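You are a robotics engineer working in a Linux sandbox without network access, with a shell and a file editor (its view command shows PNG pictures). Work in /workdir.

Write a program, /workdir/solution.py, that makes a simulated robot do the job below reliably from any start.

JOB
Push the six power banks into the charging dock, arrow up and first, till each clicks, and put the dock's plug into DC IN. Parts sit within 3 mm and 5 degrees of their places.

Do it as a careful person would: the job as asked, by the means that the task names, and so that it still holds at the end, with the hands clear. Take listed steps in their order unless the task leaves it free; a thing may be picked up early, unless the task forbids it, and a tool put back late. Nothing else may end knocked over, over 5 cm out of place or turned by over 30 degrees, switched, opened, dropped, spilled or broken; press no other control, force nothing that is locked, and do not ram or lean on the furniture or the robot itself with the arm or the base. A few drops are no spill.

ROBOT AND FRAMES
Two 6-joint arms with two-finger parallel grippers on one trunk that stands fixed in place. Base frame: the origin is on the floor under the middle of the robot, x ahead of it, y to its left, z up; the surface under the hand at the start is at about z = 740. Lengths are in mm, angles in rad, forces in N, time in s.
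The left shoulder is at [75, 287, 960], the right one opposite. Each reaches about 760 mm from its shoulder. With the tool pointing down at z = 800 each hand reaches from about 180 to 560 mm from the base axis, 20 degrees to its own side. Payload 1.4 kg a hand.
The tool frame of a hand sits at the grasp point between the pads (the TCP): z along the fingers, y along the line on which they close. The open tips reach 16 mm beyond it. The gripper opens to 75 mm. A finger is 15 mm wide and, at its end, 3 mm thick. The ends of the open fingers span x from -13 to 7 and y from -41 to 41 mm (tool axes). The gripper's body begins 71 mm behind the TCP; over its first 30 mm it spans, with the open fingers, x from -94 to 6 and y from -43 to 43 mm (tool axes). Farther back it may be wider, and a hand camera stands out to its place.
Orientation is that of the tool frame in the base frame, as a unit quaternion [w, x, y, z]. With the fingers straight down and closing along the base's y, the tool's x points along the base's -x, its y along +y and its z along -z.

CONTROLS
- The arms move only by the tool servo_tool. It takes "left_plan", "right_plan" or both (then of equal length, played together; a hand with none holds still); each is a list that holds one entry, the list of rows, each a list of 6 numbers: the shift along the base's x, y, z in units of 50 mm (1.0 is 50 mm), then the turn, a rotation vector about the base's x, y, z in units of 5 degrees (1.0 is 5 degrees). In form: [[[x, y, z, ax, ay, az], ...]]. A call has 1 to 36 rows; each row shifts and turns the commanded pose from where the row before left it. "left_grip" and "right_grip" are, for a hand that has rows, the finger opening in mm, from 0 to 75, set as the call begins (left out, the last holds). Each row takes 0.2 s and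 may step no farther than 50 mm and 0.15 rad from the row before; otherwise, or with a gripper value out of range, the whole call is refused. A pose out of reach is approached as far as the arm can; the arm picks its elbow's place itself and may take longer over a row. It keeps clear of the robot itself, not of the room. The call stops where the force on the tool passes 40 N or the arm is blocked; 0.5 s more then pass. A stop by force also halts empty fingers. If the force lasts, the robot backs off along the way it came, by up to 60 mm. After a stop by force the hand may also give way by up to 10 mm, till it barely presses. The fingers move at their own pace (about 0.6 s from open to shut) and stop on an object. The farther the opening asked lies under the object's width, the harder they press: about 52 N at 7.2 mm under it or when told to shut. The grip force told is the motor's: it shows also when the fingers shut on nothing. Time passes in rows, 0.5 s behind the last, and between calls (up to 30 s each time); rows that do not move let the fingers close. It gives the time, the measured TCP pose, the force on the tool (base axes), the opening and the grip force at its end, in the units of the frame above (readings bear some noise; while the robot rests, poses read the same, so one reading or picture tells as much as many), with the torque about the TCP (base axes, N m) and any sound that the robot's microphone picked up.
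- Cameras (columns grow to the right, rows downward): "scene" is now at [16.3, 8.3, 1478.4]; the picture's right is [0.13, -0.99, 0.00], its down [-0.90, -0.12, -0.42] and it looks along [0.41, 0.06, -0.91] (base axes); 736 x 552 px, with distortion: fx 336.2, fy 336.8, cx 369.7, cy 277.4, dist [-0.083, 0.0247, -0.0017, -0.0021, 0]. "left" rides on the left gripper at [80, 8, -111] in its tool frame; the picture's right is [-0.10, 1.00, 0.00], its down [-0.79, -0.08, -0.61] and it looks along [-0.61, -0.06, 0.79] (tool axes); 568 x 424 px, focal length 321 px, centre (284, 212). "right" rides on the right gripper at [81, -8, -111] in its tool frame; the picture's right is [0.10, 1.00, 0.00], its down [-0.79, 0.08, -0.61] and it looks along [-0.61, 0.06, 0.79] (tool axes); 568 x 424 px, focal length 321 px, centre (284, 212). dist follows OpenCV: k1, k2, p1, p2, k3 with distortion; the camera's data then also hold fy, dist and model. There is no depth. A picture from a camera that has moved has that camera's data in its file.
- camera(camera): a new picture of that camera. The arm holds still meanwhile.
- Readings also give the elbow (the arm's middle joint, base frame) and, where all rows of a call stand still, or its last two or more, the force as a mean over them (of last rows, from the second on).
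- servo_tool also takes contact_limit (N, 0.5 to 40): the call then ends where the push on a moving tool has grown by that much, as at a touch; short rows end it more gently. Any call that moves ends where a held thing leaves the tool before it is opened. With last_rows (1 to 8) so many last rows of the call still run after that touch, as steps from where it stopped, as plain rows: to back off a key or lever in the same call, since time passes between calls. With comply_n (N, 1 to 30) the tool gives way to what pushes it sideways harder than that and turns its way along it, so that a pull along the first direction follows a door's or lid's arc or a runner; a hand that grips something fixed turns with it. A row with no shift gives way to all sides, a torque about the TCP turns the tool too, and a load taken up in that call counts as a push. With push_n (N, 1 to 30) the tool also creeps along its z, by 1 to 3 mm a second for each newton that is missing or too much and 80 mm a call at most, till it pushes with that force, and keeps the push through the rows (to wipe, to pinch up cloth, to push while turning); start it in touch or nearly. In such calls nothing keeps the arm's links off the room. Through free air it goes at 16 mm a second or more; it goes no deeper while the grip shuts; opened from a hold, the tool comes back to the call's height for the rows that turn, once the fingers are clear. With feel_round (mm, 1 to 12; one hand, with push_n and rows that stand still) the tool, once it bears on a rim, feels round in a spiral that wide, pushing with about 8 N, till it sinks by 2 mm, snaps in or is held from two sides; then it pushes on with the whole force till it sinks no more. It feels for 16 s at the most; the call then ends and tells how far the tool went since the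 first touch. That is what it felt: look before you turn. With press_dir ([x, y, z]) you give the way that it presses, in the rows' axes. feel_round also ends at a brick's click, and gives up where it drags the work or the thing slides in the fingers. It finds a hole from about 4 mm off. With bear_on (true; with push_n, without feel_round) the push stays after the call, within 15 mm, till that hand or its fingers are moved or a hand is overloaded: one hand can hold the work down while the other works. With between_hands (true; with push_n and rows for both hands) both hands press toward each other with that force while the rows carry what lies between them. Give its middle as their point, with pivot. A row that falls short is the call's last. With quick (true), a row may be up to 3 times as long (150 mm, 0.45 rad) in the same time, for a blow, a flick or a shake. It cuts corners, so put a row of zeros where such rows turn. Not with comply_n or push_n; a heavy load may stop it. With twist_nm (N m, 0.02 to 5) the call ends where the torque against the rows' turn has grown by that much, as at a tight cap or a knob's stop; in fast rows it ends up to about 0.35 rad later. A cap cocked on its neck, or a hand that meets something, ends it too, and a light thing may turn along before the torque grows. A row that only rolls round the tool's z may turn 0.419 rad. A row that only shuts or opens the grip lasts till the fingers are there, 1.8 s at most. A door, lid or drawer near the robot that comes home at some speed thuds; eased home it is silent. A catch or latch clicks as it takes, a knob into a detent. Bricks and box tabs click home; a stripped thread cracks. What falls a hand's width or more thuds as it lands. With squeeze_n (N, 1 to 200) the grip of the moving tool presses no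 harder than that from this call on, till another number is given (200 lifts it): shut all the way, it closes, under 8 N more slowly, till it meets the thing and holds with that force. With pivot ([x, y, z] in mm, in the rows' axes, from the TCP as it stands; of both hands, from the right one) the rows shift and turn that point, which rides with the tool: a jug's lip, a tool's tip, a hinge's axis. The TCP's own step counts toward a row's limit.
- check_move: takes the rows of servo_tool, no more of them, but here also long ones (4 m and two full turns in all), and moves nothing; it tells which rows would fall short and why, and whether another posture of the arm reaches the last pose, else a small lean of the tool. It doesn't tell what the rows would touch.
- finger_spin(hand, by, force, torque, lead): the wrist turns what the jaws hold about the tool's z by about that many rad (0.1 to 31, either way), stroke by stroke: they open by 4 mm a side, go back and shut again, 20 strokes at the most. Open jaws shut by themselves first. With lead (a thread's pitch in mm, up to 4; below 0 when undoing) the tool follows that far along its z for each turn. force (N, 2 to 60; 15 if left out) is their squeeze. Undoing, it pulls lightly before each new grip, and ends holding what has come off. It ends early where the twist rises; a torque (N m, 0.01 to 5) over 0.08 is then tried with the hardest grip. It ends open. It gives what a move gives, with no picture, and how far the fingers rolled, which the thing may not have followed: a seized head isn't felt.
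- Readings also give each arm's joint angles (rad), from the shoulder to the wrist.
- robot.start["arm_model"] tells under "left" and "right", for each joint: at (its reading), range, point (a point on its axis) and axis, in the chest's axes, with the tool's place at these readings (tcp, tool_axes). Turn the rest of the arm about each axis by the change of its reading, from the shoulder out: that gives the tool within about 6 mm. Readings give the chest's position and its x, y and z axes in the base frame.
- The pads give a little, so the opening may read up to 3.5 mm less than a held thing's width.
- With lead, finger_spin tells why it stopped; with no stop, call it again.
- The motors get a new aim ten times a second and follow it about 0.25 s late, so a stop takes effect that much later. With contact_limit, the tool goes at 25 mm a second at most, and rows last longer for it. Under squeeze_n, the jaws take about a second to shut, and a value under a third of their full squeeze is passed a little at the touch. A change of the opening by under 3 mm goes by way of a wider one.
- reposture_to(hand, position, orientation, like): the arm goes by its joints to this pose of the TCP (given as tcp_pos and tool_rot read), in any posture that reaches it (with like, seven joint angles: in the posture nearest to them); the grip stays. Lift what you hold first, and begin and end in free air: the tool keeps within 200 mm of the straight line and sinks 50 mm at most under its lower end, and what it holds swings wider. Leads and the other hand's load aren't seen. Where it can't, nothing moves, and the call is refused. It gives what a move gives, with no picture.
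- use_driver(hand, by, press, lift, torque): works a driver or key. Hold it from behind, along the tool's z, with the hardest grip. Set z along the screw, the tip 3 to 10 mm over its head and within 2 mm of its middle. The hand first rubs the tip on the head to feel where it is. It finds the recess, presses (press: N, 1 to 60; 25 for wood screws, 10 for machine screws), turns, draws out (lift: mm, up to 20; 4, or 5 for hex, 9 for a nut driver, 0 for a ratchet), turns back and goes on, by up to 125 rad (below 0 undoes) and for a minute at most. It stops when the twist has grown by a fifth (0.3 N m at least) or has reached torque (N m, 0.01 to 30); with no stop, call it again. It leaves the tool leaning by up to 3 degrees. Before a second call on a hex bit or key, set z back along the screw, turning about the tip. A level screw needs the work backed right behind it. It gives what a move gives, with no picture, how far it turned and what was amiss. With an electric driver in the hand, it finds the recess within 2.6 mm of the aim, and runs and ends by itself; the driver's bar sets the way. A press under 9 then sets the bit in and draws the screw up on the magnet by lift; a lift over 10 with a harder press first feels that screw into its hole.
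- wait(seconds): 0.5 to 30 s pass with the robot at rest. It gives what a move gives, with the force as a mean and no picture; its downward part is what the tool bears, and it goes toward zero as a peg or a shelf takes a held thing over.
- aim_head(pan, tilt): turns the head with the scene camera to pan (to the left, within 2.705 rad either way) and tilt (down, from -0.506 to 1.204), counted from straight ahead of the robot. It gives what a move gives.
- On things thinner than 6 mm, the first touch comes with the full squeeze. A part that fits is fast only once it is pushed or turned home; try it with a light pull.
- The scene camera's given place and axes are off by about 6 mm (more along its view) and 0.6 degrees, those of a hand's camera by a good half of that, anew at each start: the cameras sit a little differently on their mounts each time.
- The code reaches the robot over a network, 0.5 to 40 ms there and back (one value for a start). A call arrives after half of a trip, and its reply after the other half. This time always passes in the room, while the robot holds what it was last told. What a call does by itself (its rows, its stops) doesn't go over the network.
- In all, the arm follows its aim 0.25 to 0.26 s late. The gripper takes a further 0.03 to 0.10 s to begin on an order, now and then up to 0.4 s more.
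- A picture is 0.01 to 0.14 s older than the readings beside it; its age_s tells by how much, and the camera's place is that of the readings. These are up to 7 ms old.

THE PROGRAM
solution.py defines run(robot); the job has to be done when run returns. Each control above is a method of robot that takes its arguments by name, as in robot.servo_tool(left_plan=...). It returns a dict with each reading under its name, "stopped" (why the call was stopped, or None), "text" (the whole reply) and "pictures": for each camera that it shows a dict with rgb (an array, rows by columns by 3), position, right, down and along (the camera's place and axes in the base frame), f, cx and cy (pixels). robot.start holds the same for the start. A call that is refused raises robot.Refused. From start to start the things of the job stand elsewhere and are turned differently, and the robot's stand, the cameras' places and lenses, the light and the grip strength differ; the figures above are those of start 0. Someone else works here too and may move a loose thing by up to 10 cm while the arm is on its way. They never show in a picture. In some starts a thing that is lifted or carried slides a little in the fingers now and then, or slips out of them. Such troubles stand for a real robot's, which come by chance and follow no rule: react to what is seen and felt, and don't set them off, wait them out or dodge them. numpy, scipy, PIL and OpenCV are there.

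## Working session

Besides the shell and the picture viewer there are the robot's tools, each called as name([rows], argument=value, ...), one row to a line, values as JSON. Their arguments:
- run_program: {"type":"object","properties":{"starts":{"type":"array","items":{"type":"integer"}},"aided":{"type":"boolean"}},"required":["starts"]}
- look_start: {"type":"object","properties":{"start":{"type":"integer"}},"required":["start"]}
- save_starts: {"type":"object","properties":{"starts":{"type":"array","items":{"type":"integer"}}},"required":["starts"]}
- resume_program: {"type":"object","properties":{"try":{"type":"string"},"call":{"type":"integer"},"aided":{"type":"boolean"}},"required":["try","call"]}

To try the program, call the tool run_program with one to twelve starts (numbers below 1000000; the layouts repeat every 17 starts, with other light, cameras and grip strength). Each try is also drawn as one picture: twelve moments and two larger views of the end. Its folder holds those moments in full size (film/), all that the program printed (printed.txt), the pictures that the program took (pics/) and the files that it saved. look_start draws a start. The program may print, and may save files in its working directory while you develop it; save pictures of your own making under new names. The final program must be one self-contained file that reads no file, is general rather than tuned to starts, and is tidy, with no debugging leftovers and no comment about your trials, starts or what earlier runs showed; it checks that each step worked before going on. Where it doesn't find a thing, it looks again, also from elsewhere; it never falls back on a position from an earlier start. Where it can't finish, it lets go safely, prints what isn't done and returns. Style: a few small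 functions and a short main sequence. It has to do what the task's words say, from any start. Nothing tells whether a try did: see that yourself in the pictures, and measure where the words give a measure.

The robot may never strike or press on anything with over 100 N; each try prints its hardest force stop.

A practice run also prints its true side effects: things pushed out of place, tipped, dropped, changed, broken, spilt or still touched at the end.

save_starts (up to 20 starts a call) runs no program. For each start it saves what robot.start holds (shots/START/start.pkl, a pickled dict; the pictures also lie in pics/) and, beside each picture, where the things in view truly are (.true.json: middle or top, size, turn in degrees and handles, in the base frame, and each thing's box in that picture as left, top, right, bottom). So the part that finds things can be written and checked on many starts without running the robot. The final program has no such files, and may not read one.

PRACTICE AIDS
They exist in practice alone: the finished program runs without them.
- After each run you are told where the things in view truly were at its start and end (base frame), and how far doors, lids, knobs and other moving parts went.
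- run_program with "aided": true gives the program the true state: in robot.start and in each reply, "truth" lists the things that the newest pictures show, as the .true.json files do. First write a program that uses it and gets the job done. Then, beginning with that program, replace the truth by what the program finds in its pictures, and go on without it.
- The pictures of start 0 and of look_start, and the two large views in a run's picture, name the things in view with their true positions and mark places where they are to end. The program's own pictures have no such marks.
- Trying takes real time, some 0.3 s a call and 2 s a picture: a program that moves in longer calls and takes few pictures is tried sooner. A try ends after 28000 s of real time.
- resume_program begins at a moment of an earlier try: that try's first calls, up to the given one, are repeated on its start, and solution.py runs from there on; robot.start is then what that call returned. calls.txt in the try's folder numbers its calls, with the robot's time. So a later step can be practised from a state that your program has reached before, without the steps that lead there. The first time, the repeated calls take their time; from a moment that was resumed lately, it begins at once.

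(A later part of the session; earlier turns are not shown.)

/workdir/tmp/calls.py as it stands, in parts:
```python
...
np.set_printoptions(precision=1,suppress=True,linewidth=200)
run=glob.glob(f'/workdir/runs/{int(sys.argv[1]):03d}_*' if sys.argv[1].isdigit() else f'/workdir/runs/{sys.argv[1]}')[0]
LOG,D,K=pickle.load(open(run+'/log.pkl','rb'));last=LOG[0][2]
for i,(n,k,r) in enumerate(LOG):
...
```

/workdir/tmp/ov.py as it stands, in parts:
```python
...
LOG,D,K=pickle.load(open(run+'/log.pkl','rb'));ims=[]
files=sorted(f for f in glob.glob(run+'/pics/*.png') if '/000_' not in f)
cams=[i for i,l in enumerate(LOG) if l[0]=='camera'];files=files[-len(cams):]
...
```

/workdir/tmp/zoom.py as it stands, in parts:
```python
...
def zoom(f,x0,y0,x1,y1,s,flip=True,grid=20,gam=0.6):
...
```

View /workdir/tmp/a.png

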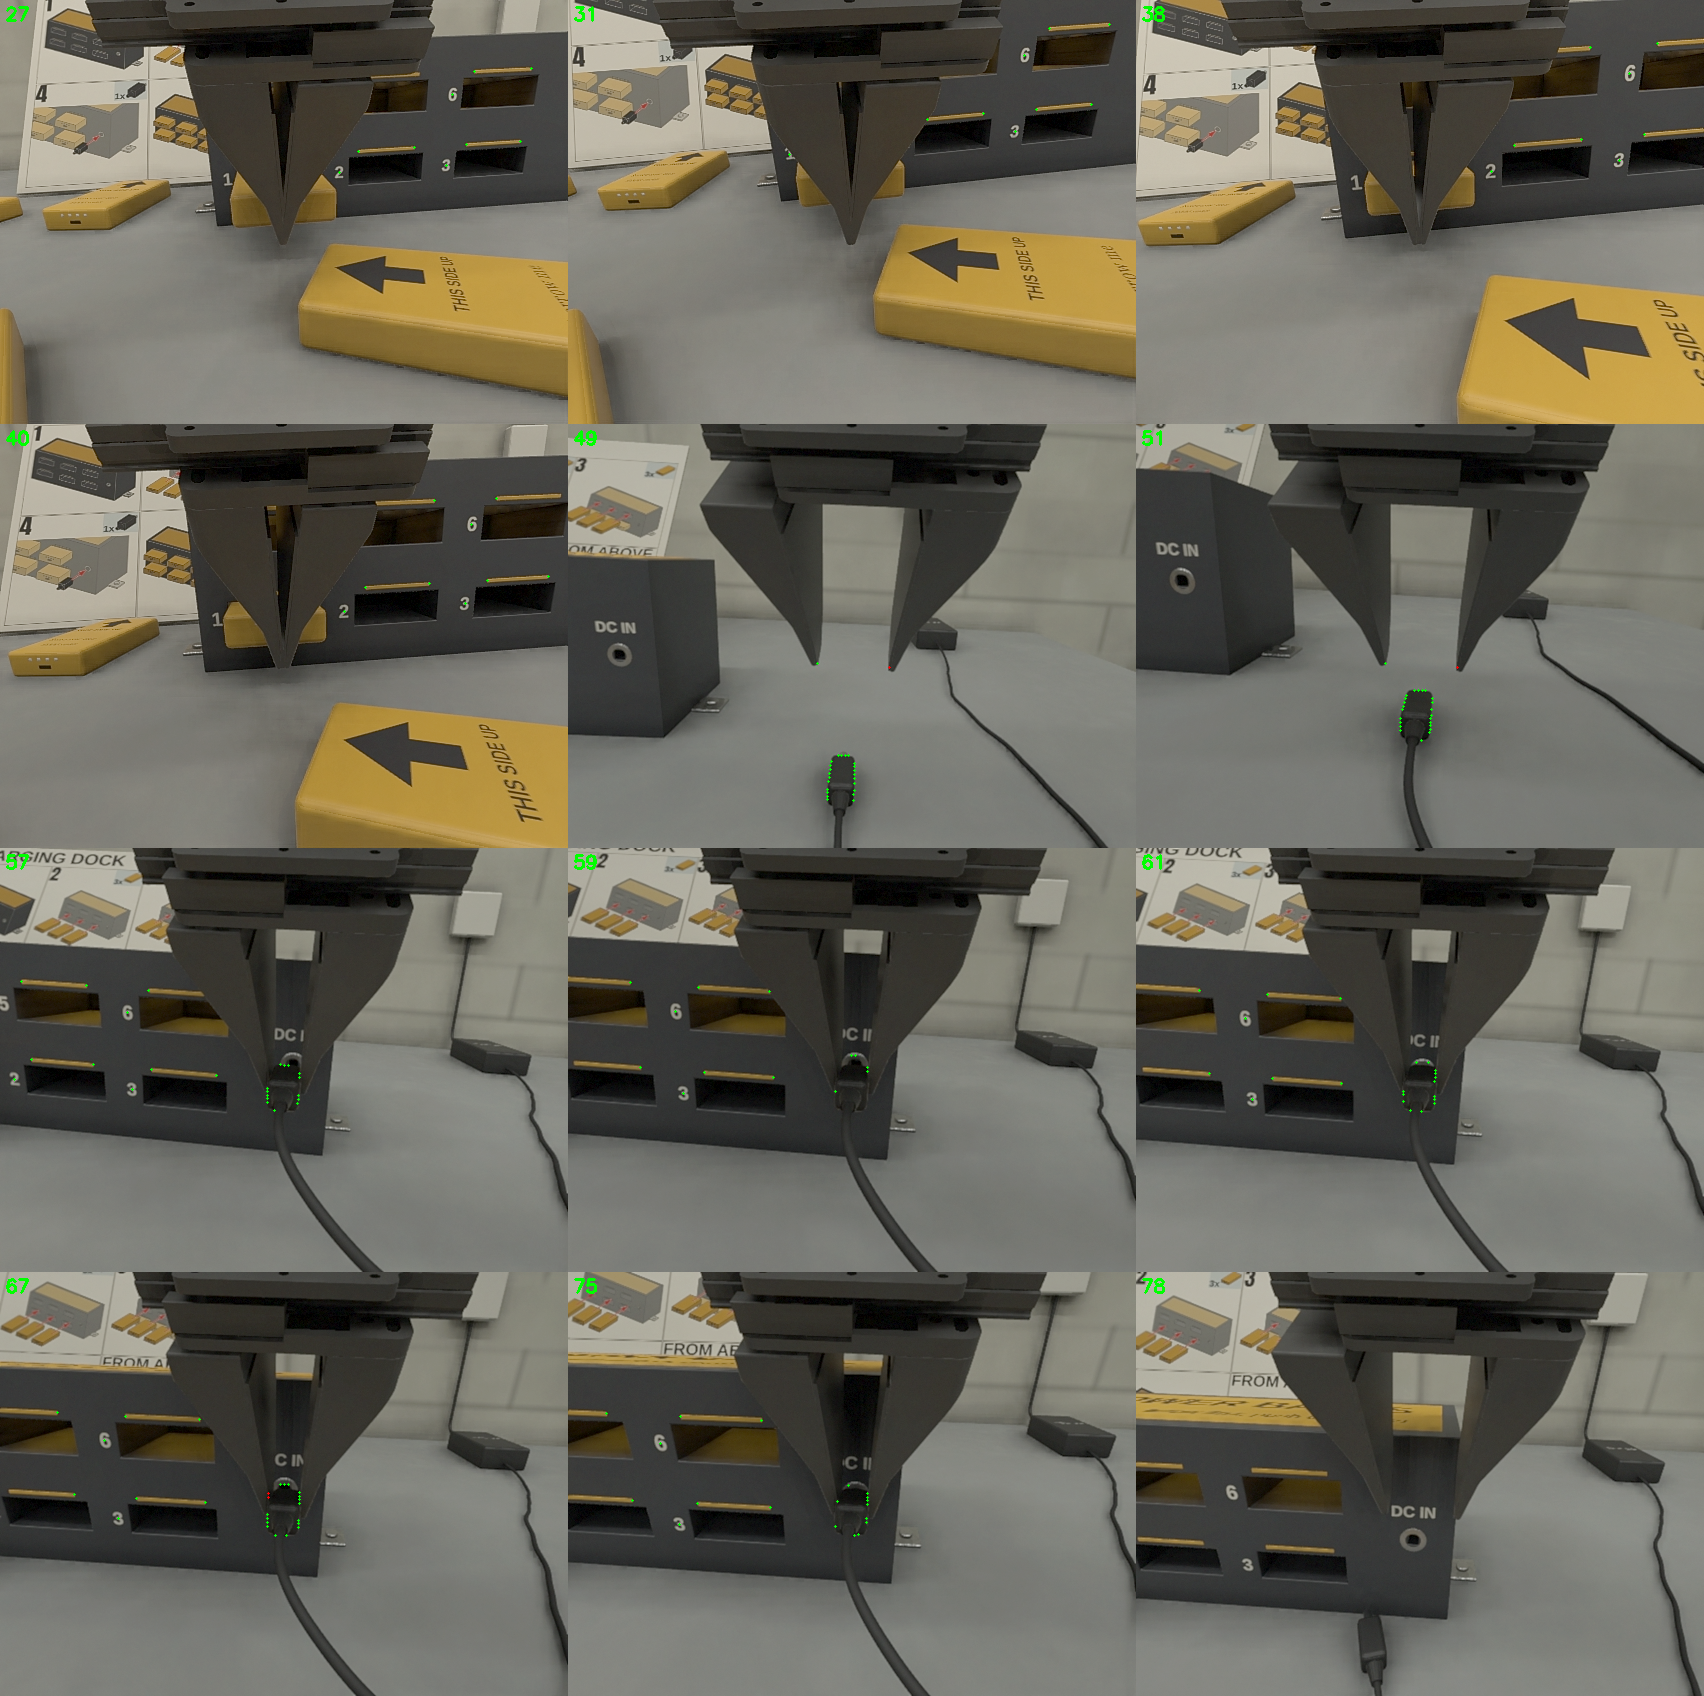

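```bash
cd /workdir; sed -i 's/if "sound" in r.get.*/if r.get("heard"):/; s/say("SOUND".*/say("HEARD", r["heard"])/' src/dev_tail.py; ls runs/010_start6/pics | grep right.png | tr '\n' ' '; cat > tmp/zm.py <<'E'
# python tmp/zm.py run scale call:x0,y0,x1,y1 ...   (upright coords)
import sys,pickle,glob,cv2,numpy as np
sys.path.insert(0,'/workdir/tmp');from zoom import zoom
run=glob.glob(f'/workdir/runs/{int(sys.argv[1]):03d}_*' if sys.argv[1].isdigit() else f'/workdir/runs/{sys.argv[1]}')[0]
LOG,D,K=pickle.load(open(run+'/log.pkl','rb'));ims=[]
files=sorted(f for f in glob.glob(run+'/pics/*.png') if '/000_' not in f)
cams=[i for i,l in enumerate(LOG) if l[0]=='camera'];files=files[-len(cams):]
for a in sys.argv[3:]:
    c,b=a.split(':');f=files[cams.index(int(c))];ims.append(zoom(f,*map(int,b.split(',')),int(sys.argv[2]),flip='scene' not in f,gam=.5))
H=max(i.shape[0] for i in ims)
cv2.imwrite('/workdir/tmp/a.png',np.hstack([np.pad(i,((0,H-i.shape[0]),(0,0),(0,0))) for i in ims]))
E
python tmp/zm.py 10 5 75:245,180,325,280 57:245,180,325,280 51:10,115,90,195 78:200,350,280,424 && echo ok
```

```text
000_right.png 058_right.png 060_right.png 063_right.png 065_right.png 072_right.png 075_right.png 077_right.png 079_right.png 082_right.png 084_right.png 093_right.png 097_right.png ok
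```

```bash
cd /workdir && ls && ls src tmp && cat build.py && cat src/a_geometry.py
```

```text
build.py
pics
runs
shots
solution.py
src
start0
tmp
src:
a_geometry.py
b_vision.py
c_motion.py
d_job.py
dev_tail.py

tmp:
P.npy
a.png
b.png
ba.py
c.png
calls.py
dev1.py
explore_head.py
fits.pkl
geo0.py
ims.pkl
kin.py
lay.pkl
left.png
m0.png
m1.png
m2.png
mont.py
obs.pkl
ov.py
p1.py
reach.txt
rect.py
right.png
t1.py
t10.py
t11.py
t11b.py
t12.py
t2.py
t3.py
t4.py
t5.py
t6.py
t7.py
t8.py
t9.py
zm.py
zoom.py
import sys,glob
src="".join(open(f).read() for f in sorted(glob.glob('/workdir/src/[a-e]_*.py')))
if sys.argv[1:]==['final']:
    out="".join(l for l in src.splitlines(True) if '# DBG' not in l).rstrip()+"\n"
else:
    out=src+"".join(open(f).read() for f in sys.argv[1:])+open('/workdir/src/dev_tail.py').read()
open('/workdir/solution.py','w').write(out)
"""Load six power banks into the charging dock and put the dock's plug into DC IN.

Lengths are in mm and angles in degrees. Poses are 4x4 matrices. The dock's frame has its origin at
the middle of its front foot, x into the slots and z up; a part's x points the way it goes in.
"""
import heapq
import itertools
from collections import namedtuple

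import cv2
import numpy as np
from numpy.linalg import inv, norm
from scipy.linalg import block_diag
from scipy.ndimage import map_coordinates
from scipy.spatial.transform import Rotation

# ---------------------------------------------------------------- shapes

SIGNS = np.array(list(itertools.product((-1, 1), repeat=3)))
UP = np.array([0., 0., 1.])
TABLE_Z = 740.
DOCK_SIZE = np.array([100., 290., 116.])
LABEL_SIZE = np.array([82., 272., 0.])
SLOTS = [np.array([0., y, z]) for z in (34., 82.) for y in (100., 22., -56.)]
JACK = np.array([0., -122., 58.])
SIDES = {"left": 1, "right": -1}
# A finger from its end upward, in tool axes: z, least x, most x, thickness.
FINGER = np.array([(16, -5.2, 5.6, 2.6), (10, -10.7, 5.6, 3.7), (-11, -28, 6.2, 7), (-22, -39, 7, 12),
                   (-39, -57, 8, 19), (-52, -96, 9, 26), (-70, -96, 9, 28)])

# nose: from the middle to the leading end; depth: how far that goes in; opening: of the fingers round it.
Part = namedtuple("Part", "name size rounding nose depth opening")
BANK = Part("power bank", np.array([104., 52., 18.]), 2.5, 52., 65., 70.)
PLUG = Part("plug", np.array([28., 14., 14.]), 2.0, 24., 10., 32.)
Thing = namedtuple("Thing", "part pose")
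Socket = namedtuple("Socket", "name part place")
SOCKETS = [Socket(f"slot {k + 1}", BANK, slot) for k, slot in enumerate(SLOTS)] + [Socket("DC IN", PLUG, JACK)]


class Setback(Exception):
    """A step did not work; the job may go on from a new look at the table."""


# ---------------------------------------------------------------- poses

def frame(x=0., y=0., z=0., rx=0., ry=0., rz=0.):
    """The pose with this position and this rotation vector; lists of numbers give lists of poses."""
    numbers = np.array(np.broadcast_arrays(x, y, z, rx, ry, rz), float).T
    pose = np.tile(np.eye(4), numbers.shape[:-1] + (1, 1))
    pose[..., :3, :3] = Rotation.from_rotvec(np.radians(numbers[..., 3:])).as_matrix()
    pose[..., :3, 3] = numbers[..., :3]
    return pose


def twist(pose):
    """The six numbers from which frame() makes this pose."""
    return np.concatenate([pose[..., :3, 3], Rotation.from_matrix(pose[..., :3, :3]).as_rotvec(degrees=True)], -1)


def put(pose, points):
    return np.asarray(points, float) @ np.swapaxes(pose[..., :3, :3], -1, -2) + (
        pose[:3, 3] if pose.ndim == 2 else pose[:, None, :3, 3])


def unit(vectors):
    return vectors / (norm(vectors, axis=-1, keepdims=True) + 1e-12)


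def dot(a, b):
    return (a * b).sum(-1)


def heading(pose):
    return np.degrees(np.arctan2(pose[1, 0], pose[0, 0]))


def stance(tilt, yaw=0., roll=0.):
    """The tool with its fingers down, leaning ahead by tilt."""
    return frame(rz=yaw) @ frame(rx=roll) @ frame(ry=-tilt) @ np.diag([-1., 1., -1., 1.])


def difference(a, b):
    """Shift and turn from pose a to pose b, in base axes."""
    return np.r_[b[:3, 3] - a[:3, 3], twist(b @ inv(a))[3:]]


def distance(a, b):
    step = difference(a, b)
    return norm(step[:3]) + 2.5 * norm(step[3:])


def between(a, b, shift, turn):
    """The poses after a on the straight way to b, at most so far apart."""
    step = difference(a, b)
    count = int(np.ceil(max(norm(step[:3]) / shift, norm(step[3:]) / turn, 1)))
    return frame(*a[:3, 3]) @ frame(*np.outer(step, np.arange(1, count + 1) / count)) @ frame(*-a[:3, 3]) @ a


def grid(*axes):
    return np.stack(np.meshgrid(*axes, indexing="ij"), -1).reshape(-1, len(axes)).astype(float)


# ---------------------------------------------------------------- the arm

def linkage(tool, side):
    """Joint axes, points on them, and the room left to the arm's limits, for tool poses."""
    x, z, tcp = tool[..., :3, 0], tool[..., :3, 2], tool[..., :3, 3]
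    foot = np.array([60., 300. * side, 960.]) + 0 * tcp
    wrist = tcp - 166.3 * z - 44. * x
    out = unit((wrist - foot) * [1, 1, 0])
    across = np.cross(UP, out)
    link = unit(z - dot(z, across)[..., None] * across)
    swivel = np.cross(link, across)
    shoulder, knuckle = foot + 20. * out, wrist - 74. * link
    upper, fore, span = 264., 252.2, norm(knuckle - shoulder, axis=-1)

    def pitch(v):
        return np.arctan2(v[..., 2], dot(v, out))

    rise = pitch(knuckle - shoulder) + np.arccos(np.clip(
        (upper ** 2 + span ** 2 - fore ** 2) / (2 * upper * span), -1, 1))
    elbow = shoulder + upper * (np.cos(rise)[..., None] * out + np.sin(rise)[..., None] * UP)
    bend = pitch(knuckle - elbow) - 0.24 - pitch(link)
    roll = np.arccos(np.clip(-dot(x, swivel), -1, 1))
    room = np.min([(upper + fore - span) / 1.5, (span - 120) / 1.5,
                   np.degrees(1.536 - np.abs(bend)), np.degrees(2.059 - roll)], axis=0)
    return [UP + 0 * out, across, across, across, swivel, z], [foot, shoulder, elbow, knuckle, wrist, wrist], room


def hand_shape(gap, side):
    """Balls (x, y, z, radius in tool axes) that cover the fingers, the gripper and its camera."""
    balls = []
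    for z in np.r_[FINGER[:, 0], 0, -30, -45]:
        least, most, thick = (np.interp(-z, -FINGER[:, 0], FINGER[:, i]) for i in (1, 2, 3))
        ys = [s * (gap / 2 + t) for s in (1, -1) for t in (0, thick)]
        balls.append(grid(np.linspace(least, most, int((most - least) / 14) + 2), ys, [z], [0]))
    balls.append(grid(np.linspace(-85, -5, 5), np.linspace(-36, 36, 5), [-85], [14]))
    balls.append(grid([-44], [0], [-115, -140, -170], [40]))
    balls.append(grid([15, 30, 45, 60], [8 * side], [-125], [8]))
    balls.append(grid([86], [8 * side], [-123], [21]))
    return np.vstack(balls)


def part_shape(part, grip):
    """Balls that cover a part which sits at grip in the tool's frame."""
    half = part.size / 2 - 4
    centres = grid(*(np.linspace(-h, h, int(h / 7) + 2) for h in half))
    return np.c_[put(grip, centres), np.full(len(centres), 4.)]


def clearance(tools, balls, boxes):
    """For each tool pose, the least distance between balls that ride on it and boxes (pose, size)."""
    least = np.full(len(tools), np.inf)
    for pose, size in boxes:
        beyond = np.abs(put(inv(pose) @ tools, balls[:, :3])) - size / 2
        outside = np.maximum(beyond, 0)
        apart = np.sqrt(dot(outside, outside)) + np.minimum(beyond.max(-1), 0) - balls[:, 3]
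        least = np.minimum(least, apart.min(-1))
    return least
```

```bash
cd /workdir && cat src/b_vision.py
```

```text
# ---------------------------------------------------------------- pictures

class View:
    """A picture, its camera as read, and maps of how bright and how orange it is."""

    def __init__(self, camera, picture, tool=None):
        self.camera, self.tool = camera, tool
        axes = np.c_[picture["right"], picture["down"], picture["along"]]
        self.pose = frame(*picture["position"], *Rotation.from_matrix(axes).as_rotvec(degrees=True))
        self.matrix = np.array([[picture["f"], 0, picture["cx"]],
                                [0, picture.get("fy", picture["f"]), picture["cy"]], [0, 0, 1.]])
        self.dist = np.array(picture.get("dist", np.zeros(5)), float)
        rgb = picture["rgb"].astype(np.float32)
        grey = rgb.mean(2)
        plain = np.ptp(rgb, axis=2) < 0.35 * grey + 5
        neutral = np.median(rgb[plain & (grey >= np.percentile(grey[plain], 70))], axis=0)
        red, green, blue = cv2.split(rgb / neutral)
        self.grey = (red + green + blue) / 3
        self.chroma = red - blue
        self.orange = (red - blue) / (red + blue + 0.25)
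        self.bright_orange = np.percentile(np.append(self.chroma[self.orange > 0.3], 0.8), 75)

    def project(self, points):
        """Pixels of points that are given in the camera's frame."""
        x, y = np.moveaxis(points[..., :2] / np.maximum(points[..., 2:], 1), -1, 0)
        k1, k2, p1, p2, k3 = self.dist
        r2 = np.minimum(x * x + y * y, 3)
        gain = 1 + r2 * (k1 + r2 * (k2 + r2 * k3))
        bent = np.stack([x * gain + 2 * p1 * x * y + p2 * (r2 + 2 * x * x),
                         y * gain + 2 * p2 * x * y + p1 * (r2 + 2 * y * y)], -1)
        return bent * np.diag(self.matrix)[:2] + self.matrix[:2, 2]

    def on_level(self, pose, pixels, z):
        """Where pixels lie on the level z, for the camera at pose."""
        flat = cv2.undistortPoints(np.array(pixels, float).reshape(-1, 1, 2), self.matrix, self.dist)[:, 0]
        rays = np.c_[flat, np.ones(len(flat))] @ pose[:3, :3].T
        return pose[:3, 3] + rays * (z - pose[2, 3]) / np.minimum(rays[:, 2:], -0.05)

    def at(self, image, pose, points, outside=0.):
        """The image's values at points of a thing whose pose in the camera's frame is given."""
        return sample(image, self.project(put(pose, points)), outside)


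def sample(image, pixels, outside=0.):
    return map_coordinates(image, [pixels[..., 1], pixels[..., 0]], order=1, cval=outside)


def summit(before, top, after):
    """Where a parabola through three neighbouring values peaks, counted from the middle one."""
    return 0.5 * (before - after) / np.minimum(before - 2 * top + after, -1e-9)


def locate(window, pattern, least):
    """How far from the window's middle the pattern lies, in columns and rows; None if it isn't there."""
    score = cv2.matchTemplate(window, pattern, cv2.TM_CCOEFF_NORMED)
    j, k = np.unravel_index(score.argmax(), score.shape)
    if not (0 < j < len(score) - 1 and 0 < k < len(score) - 1 and score[j, k] > least):
        return None
    under = window[j:j + pattern.shape[0], k:k + pattern.shape[1]]
    if under.min() < 0 or under.std() < 0.03:
        return None
    return np.array([k + summit(*score[j, k - 1:k + 2]), j + summit(*score[j - 1:j + 2, k])]) - len(score) // 2


# Points of a model, the picture directions in which they were measured, and where they were seen.
Matches = namedtuple("Matches", "points normals pixels sought noise")


def point_matches(points, pixels, sought, noise):
    return Matches(np.reshape(points, (-1, 3)), np.tile(np.eye(2), (len(points) // 2, 1)),
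                   np.reshape(pixels, (-1, 2)), 2 * sought, noise)


def match_outline(view, pose, reach, corners, rounding, dark):
    """Find the outline of a convex thing within reach pixels of where pose puts it."""
    placed = put(pose, corners)
    pixels = view.project(placed)
    ring = cv2.convexHull(pixels.astype(np.float32), returnPoints=False).ravel()
    points, normals = [], []
    for i, j in zip(ring, np.roll(ring, -1)):
        outward = unit(np.cross(placed[i], placed[j]))
        outward *= np.sign(outward @ (placed[i] - placed.mean(0)))
        count = int(np.clip(norm(pixels[i] - pixels[j]) / 4, 1, 14))
        points += list(np.linspace(placed[i], placed[j], count + 2)[1:-1] + rounding * outward)
        normals += [unit(outward[:2])] * count
    points, normals = np.array(points), np.array(normals)
    steps = np.arange(-reach - 3, reach + 3.1, 0.5)
    lines = view.project(points)[:, None] + steps[:, None] * normals[:, None]
    value = sample(-view.grey if dark else view.chroma, lines, np.nan)
    drop = np.nan_to_num(value[:, 4:-8] - value[:, 8:-4])
    if dark:
        plausible = value[:, :-12] > 0.8 * value[:, 12:]
    else:
        orange = sample(view.orange, lines, np.nan)
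        plausible = (orange[:, :-12] > 0.25) & (orange[:, 12:] < 0.2)
    score = drop * plausible * (1 - 0.5 * (steps[6:-6] / reach) ** 2)
    rows, best = np.arange(len(points)), score[:, 1:-1].argmax(1) + 1
    before, top, after = (drop[rows, best + k] for k in (-1, 0, 1))
    good = (score[rows, best] > 0.06) & (top >= before) & (top >= after)
    found = lines[rows, best + 6] + 0.5 * summit(before, top, after)[:, None] * normals
    return Matches(put(inv(pose), points)[good], normals[good], found[good], len(points), 0.8)


def match_part(part):
    corners = SIGNS * (part.size / 2 - part.rounding)
    return lambda view, pose, reach: match_outline(view, pose, reach, corners, part.rounding, part is PLUG)


def match_label(view, pose, reach):
    corners = SIGNS[::2] * LABEL_SIZE / 2 + DOCK_SIZE * [0.5, 0, 1]
    return match_outline(view, pose, reach, corners, 0, False)


def match_fingertips(gap):
    def match(view, pose, reach):
        points, pixels = [], []
        for side in (1, -1):
            corners = [(x, side * (gap / 2 + y), z) for z, least, most, thick in FINGER[:3]
                       for x in (most, least) for y in (0, thick)]
            outline = view.project(put(pose, corners))
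            pattern = np.full((36, 44), 255, np.uint8)
            hull = cv2.convexHull(((outline - outline[0] + (22, 8)) * 16).astype(np.int32))
            cv2.fillConvexPoly(pattern, hull, 0, cv2.LINE_AA, 4)
            window = cv2.getRectSubPix(view.grey, (44 + 2 * reach, 36 + 2 * reach), outline[0] + (-0.5, 9.5))
            found = locate(np.minimum(window, 0.75), pattern.astype(np.float32), 0.9)
            if found is not None:
                points += [corners[0]] * 2
                pixels += [outline[0] + found] * 2
        return point_matches(points, pixels, 2, 0.7)
    return match


def face_marks():
    """Place, pattern (2 px a mm) and blur of the digits, strip ends and ring on the dock's face."""
    def inside(d):
        return (1 - np.tanh(d / 0.9)) / 2

    y, z = np.meshgrid(*[np.arange(-20, 21) / 2] * 2)
    marks = [(JACK + [-0.7, 0, 0], inside(np.hypot(y, z) - 7.5) - 1.5 * inside(np.hypot(y, z) - 3.5), 0.1)]
    for slot in SLOTS:
        marks.append((slot + [-0.2, 33.5, 0], np.exp(-(y / 3.2) ** 4 - (z / 4.6) ** 4)[6:-6, 8:-8], 2.))
        for side in (1, -1):
            strip = inside(np.abs(z) - 1.4) * inside(-side * y)
            marks.append((slot + [-0.3, side * 20.3, 13.9], strip[10:-10, 6:-6], 0.1))
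    return [(place, pattern.astype(np.float32), blur) for place, pattern, blur in marks]


FACE_MARKS = face_marks()


def match_face(view, pose, reach):
    """Find the marks on the dock's face within reach mm of where pose puts them."""
    points, pixels, slack = [], [], int(2 * reach)
    for place, pattern, blur in FACE_MARKS:
        rows, columns = np.array(pattern.shape) // 2 + slack
        y, z = np.meshgrid(-np.arange(-columns, columns + 1) / 2, -np.arange(-rows, rows + 1) / 2)
        patch = view.at(view.grey, pose, place + np.stack([0 * y, y, z], -1), -1)
        found = locate(cv2.GaussianBlur(patch, (0, 0), blur), pattern, 0.75)
        if found is not None:
            points += [place] * 2
            pixels += [view.project(put(pose, place - np.r_[0, found] / 2))] * 2
    return point_matches(points, pixels, len(FACE_MARKS), 0.3)


def top_pattern(part):
    """Points on a part as seen from above: first on its body, then groups that must differ from it."""
    if part is BANK:
        return [np.vstack([grid(np.arange(-47, 12, 8), [-21, -7, 7, 21], [0]), grid([20, 33, 47], [-21, 21], [0])]),
                np.vstack([grid([18, 24, 30, 36], [0], [0]), grid([30], [-7, 7], [0])]),
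                np.vstack([grid(np.arange(-45, 46, 15), [-33, 33], [0]), grid([-59, 59], [-20, 0, 20], [0])])]
    along = np.arange(-20, 17, 6)
    return [np.vstack([grid(np.arange(-12, 13, 4), [-4, 0, 4], [0]), grid([-24, -20, -16], [-1, 1], [0])]),
            grid(along, [13], [0]), grid(along, [-13], [0]), grid([22, 26, 30], [-2, 0, 2], [0])]


def spot_parts(view, camera, part, near, hidden):
    """Rough poses of such parts on the table round a point, best first; hidden boxes are left out."""
    if part is BANK:
        cell, blank, image = 4, 0., np.clip(2 * view.chroma / view.bright_orange - 0.7, 0, 1)
    else:
        cell, blank, image = 2, 1., np.clip(np.maximum(-np.log(view.grey + 0.01), 4 * view.orange - 0.4), 0, 1)
    for pose, size in hidden:
        outline = view.project(put(inv(camera) @ pose, SIGNS * (size / 2 + 3)))
        cv2.fillConvexPoly(image, cv2.convexHull(outline.astype(np.int32)), blank)
    cells = grid(*(near[k] + cell * np.arange(-150, 151) for k in (0, 1)), [TABLE_Z + part.size[2] - 2])
    ground = view.at(image, inv(camera), cells, blank).reshape(301, 301)
    blobs = np.flatnonzero(cv2.blur(ground, (7, 7)) - cv2.blur(ground, (31, 31)) > 0.15)
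    turns, scores = np.arange(0., 360, 6), []
    for turn in turns:
        steps = (np.rint(put(frame(rz=turn), points) / cell).astype(int) @ (301, 1, 0) for points in top_pattern(part))
        body, *others = (ground.take(blobs[:, None] + step, mode="clip").mean(1) for step in steps)
        scores.append(body - np.max(others, axis=0))
    best, turn, poses = np.max(scores, axis=0), turns[np.argmax(scores, axis=0)], []
    while best.max(initial=0) > 0.5:
        k = best.argmax()
        poses.append(frame(*cells[blobs[k], :2], TABLE_Z + part.size[2] / 2, rz=turn[k]))
        best[(np.abs(put(inv(poses[-1]), cells[blobs])) < part.size / 2 + 22).all(1)] = 0
    return poses


def spot_dock(view):
    """The dock's rough pose, from the orange label on its top; None if that is not in view."""
    mask = (view.orange > 0.3) & (view.chroma > 0.6 * view.bright_orange)
    for contour in cv2.findContours(mask.astype(np.uint8), cv2.RETR_EXTERNAL, cv2.CHAIN_APPROX_NONE)[0]:
        rim = view.on_level(view.pose, contour, TABLE_Z + DOCK_SIZE[2])[:, :2].astype(np.float32)
        (x, y), sides, angle = cv2.minAreaRect(rim)
        if (np.abs(sorted(sides) - LABEL_SIZE[:2]) < (15, 25)).all() and cv2.contourArea(rim) > 0.8 * np.prod(sides):
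            away = np.degrees(np.arctan2(y, x))
            yaw = away + (angle + 90 * (sides[0] > sides[1]) - away + 90) % 180 - 90
            return frame(x, y, TABLE_Z, rz=yaw) @ frame(-DOCK_SIZE[0] / 2)
    return None


def search_dock(view, guess):
    """The dock's pose in the camera's frame that best fits its colours, some degrees round guess."""
    depth, width, height = DOCK_SIZE
    along = np.linspace(5 - width / 2, width / 2 - 5, 24)
    orange = cv2.GaussianBlur(np.clip(view.orange / 0.35, 0, 1), (0, 0), 2)
    dark = cv2.GaussianBlur(np.clip(1.6 - 2 * view.grey, 0, 1), (0, 0), 2)
    strips = np.vstack([slot + grid([0], np.linspace(-18, 18, 10), [13.9]) for slot in SLOTS])
    terms = [(1., orange, grid(np.linspace(14, depth - 14, 5), along * 0.93, [height])), (1., orange, strips),
             (0.7, dark, grid([4, depth - 4], along, [height])), (1., dark, grid([0], along, [5, 17, 58, 108])),
             (-0.5, dark, grid([-8], along, [0]))]

    def best(poses):
        return poses[sum(w * view.at(image, poses, points).mean(1) for w, image, points in terms).argmax()]

    turns = grid(np.arange(-10, 11), np.arange(-10, 11), np.arange(-9, 10, 3))
    pose = best(frame(0, 0, 0, *turns.T) @ guess)
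    random, middle = np.random.default_rng(0), frame(30, 0, 80)
    for scale in (4, 3, 2, 2, 1.5, 1, 1, 0.5):
        tries = np.r_[np.zeros((1, 6)), random.normal(size=(150, 6)) * scale * [1, 1, 1, 0.4, 0.4, 0.4]]
        pose = best(pose @ middle @ frame(*tries.T) @ inv(middle))
    return pose


# ---------------------------------------------------------------- what is believed

def solve(errors, mean, cov, x, noise, tolerance):
    """Robust Gauss-Newton under a normal prior; returns the estimate, its covariance and the errors."""
    prior = inv(cov)
    for scale in np.geomspace(tolerance, 0.5, 5):
        error = errors(x)
        slope = (errors(x[:, None] + 1e-4 * np.eye(len(x))) - error).T / 1e-4
        weighted = slope.T / (noise ** 2 * (1 + (error / scale) ** 2))
        after = inv(weighted @ slope + prior)
        x = x - after @ (weighted @ error + prior @ (x - mean))
    return x, after, errors(x)


Sight = namedtuple("Sight", "pose share state cov")


class Belief:
    """The dock's pose and how far the joints and cameras truly lie from their readings.

    Every picture refines it. An arm has fixed joint offsets, a sag under its weight and a small
    stray part that is forgotten as it moves on.
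    """
    DOCK, MOUNT = slice(0, 6), {"scene": slice(6, 12), "left": slice(12, 18), "right": slice(18, 24)}
    OFFSET = {"left": slice(24, 30), "right": slice(30, 36)}
    SAG = {"left": slice(36, 42), "right": slice(42, 48)}
    STRAY = {"left": slice(48, 54), "right": slice(54, 60)}
    STRAY_SIZE = np.array([0.1, 0.1, 0.15, 0.3, 0.25, 0.25])

    def __init__(self):
        self.first_dock, self.state = None, np.zeros(60)
        self.cov = np.diag(np.r_[25, 25, 4, 0.05, 0.05, 2, 6, 6, 10, 0.6, 0.6, 0.6,
                                 [3, 3, 5, 0.35, 0.35, 0.35] * 2, [1.2, 1.2, 1.2, 3, 2, 3] * 2,
                                 [0.01, 0.3, 0.4, 1.2, 1, 0.3] * 2, self.STRAY_SIZE, self.STRAY_SIZE] ** 2)

    def dock(self, state=None):
        return self.first_dock @ frame(*(self.state if state is None else state)[self.DOCK])

    def bias(self, name, tool):
        """A function of the state: what turns this arm's read poses near tool into true ones."""
        axes, points, _ = linkage(tool, SIDES[name])
        weight = tool[..., :3, :] @ (-44, 0, -110, 1)
        levers = [dot(np.cross(UP, weight - point), axis) / 100 for axis, point in zip(axes, points)]

        def bias(state):
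            total, offsets = np.eye(4), state[self.OFFSET[name]] + state[self.STRAY[name]]
            for axis, point, lever, offset, sag in zip(axes, points, levers, offsets, state[self.SAG[name]]):
                turn = frame(0, 0, 0, *(axis * (offset + sag * lever)[..., None]).T)
                turn[..., :3, 3] = point - dot(turn[..., :3, :3], point[..., None, :])
                total = total @ turn
            return total
        return bias

    def true(self, name, read):
        return self.bias(name, read)(self.state) @ read

    def read(self, name, true):
        read = true
        for _ in range(3):
            read = inv(self.bias(name, read)(self.state)) @ true
        return read

    def camera(self, view):
        """A function of the state: the camera's true pose for this view."""
        bias = self.bias(view.camera, view.tool) if view.camera in SIDES else lambda state: np.eye(4)
        return lambda state: bias(state) @ view.pose @ frame(*state[self.MOUNT[view.camera]])

    def moved(self, name, way):
        keep, stray = 0.9 * np.exp(-way / 150), self.STRAY[name]
        self.state[stray] *= keep
        self.cov[stray] *= keep
        self.cov[:, stray] *= keep
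        self.cov[stray, stray] += np.diag((1 - keep ** 2) * self.STRAY_SIZE ** 2)

    def sight(self, view, place, match, reaches, spread=(0.01,) * 6, hint=None):
        """Fit a thing, expected at place(state) give or take spread, to a view.

        The result holds its pose in the frame of place, the share of its features that fit and the
        belief that would follow. hint is a pose in the camera's frame from which to start.
        """
        camera = self.camera(view)
        x = mean = np.r_[self.state, np.zeros(6)]
        cov = block_diag(self.cov, np.diag(np.square(spread)))

        def seen(x):
            return inv(camera(x)) @ place(x) @ frame(*x[-6:])

        if hint is not None:
            x = solve(lambda x: twist(inv(hint) @ seen(x)) / 10, mean, cov, x, 0.1, 10)[0]
        for reach in reaches:
            m = match(view, seen(x), reach)
            if len(m.points) < 4:
                return Sight(np.eye(4), 0., self.state, self.cov)
            x, after, error = solve(lambda x: dot(view.project(put(seen(x), m.points)) - m.pixels, m.normals),
                                    mean, cov, x, m.noise, reach)
        DEBUG.append(dict(view=view, m=m, error=error, seen=seen(x), jump=twist(inv(seen(mean)) @ seen(x)), kind=match.__qualname__))  # DBG
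        return Sight(frame(*x[-6:]), (np.abs(error) < 1).sum() / m.sought, x[:-6], after[:-6, :-6])

    def adopt(self, sight, least):
        """Take over what a sight taught if enough of it fitted."""
        if sight.share >= least:
            self.state, self.cov = sight.state, sight.cov
        return sight.share >= least
```

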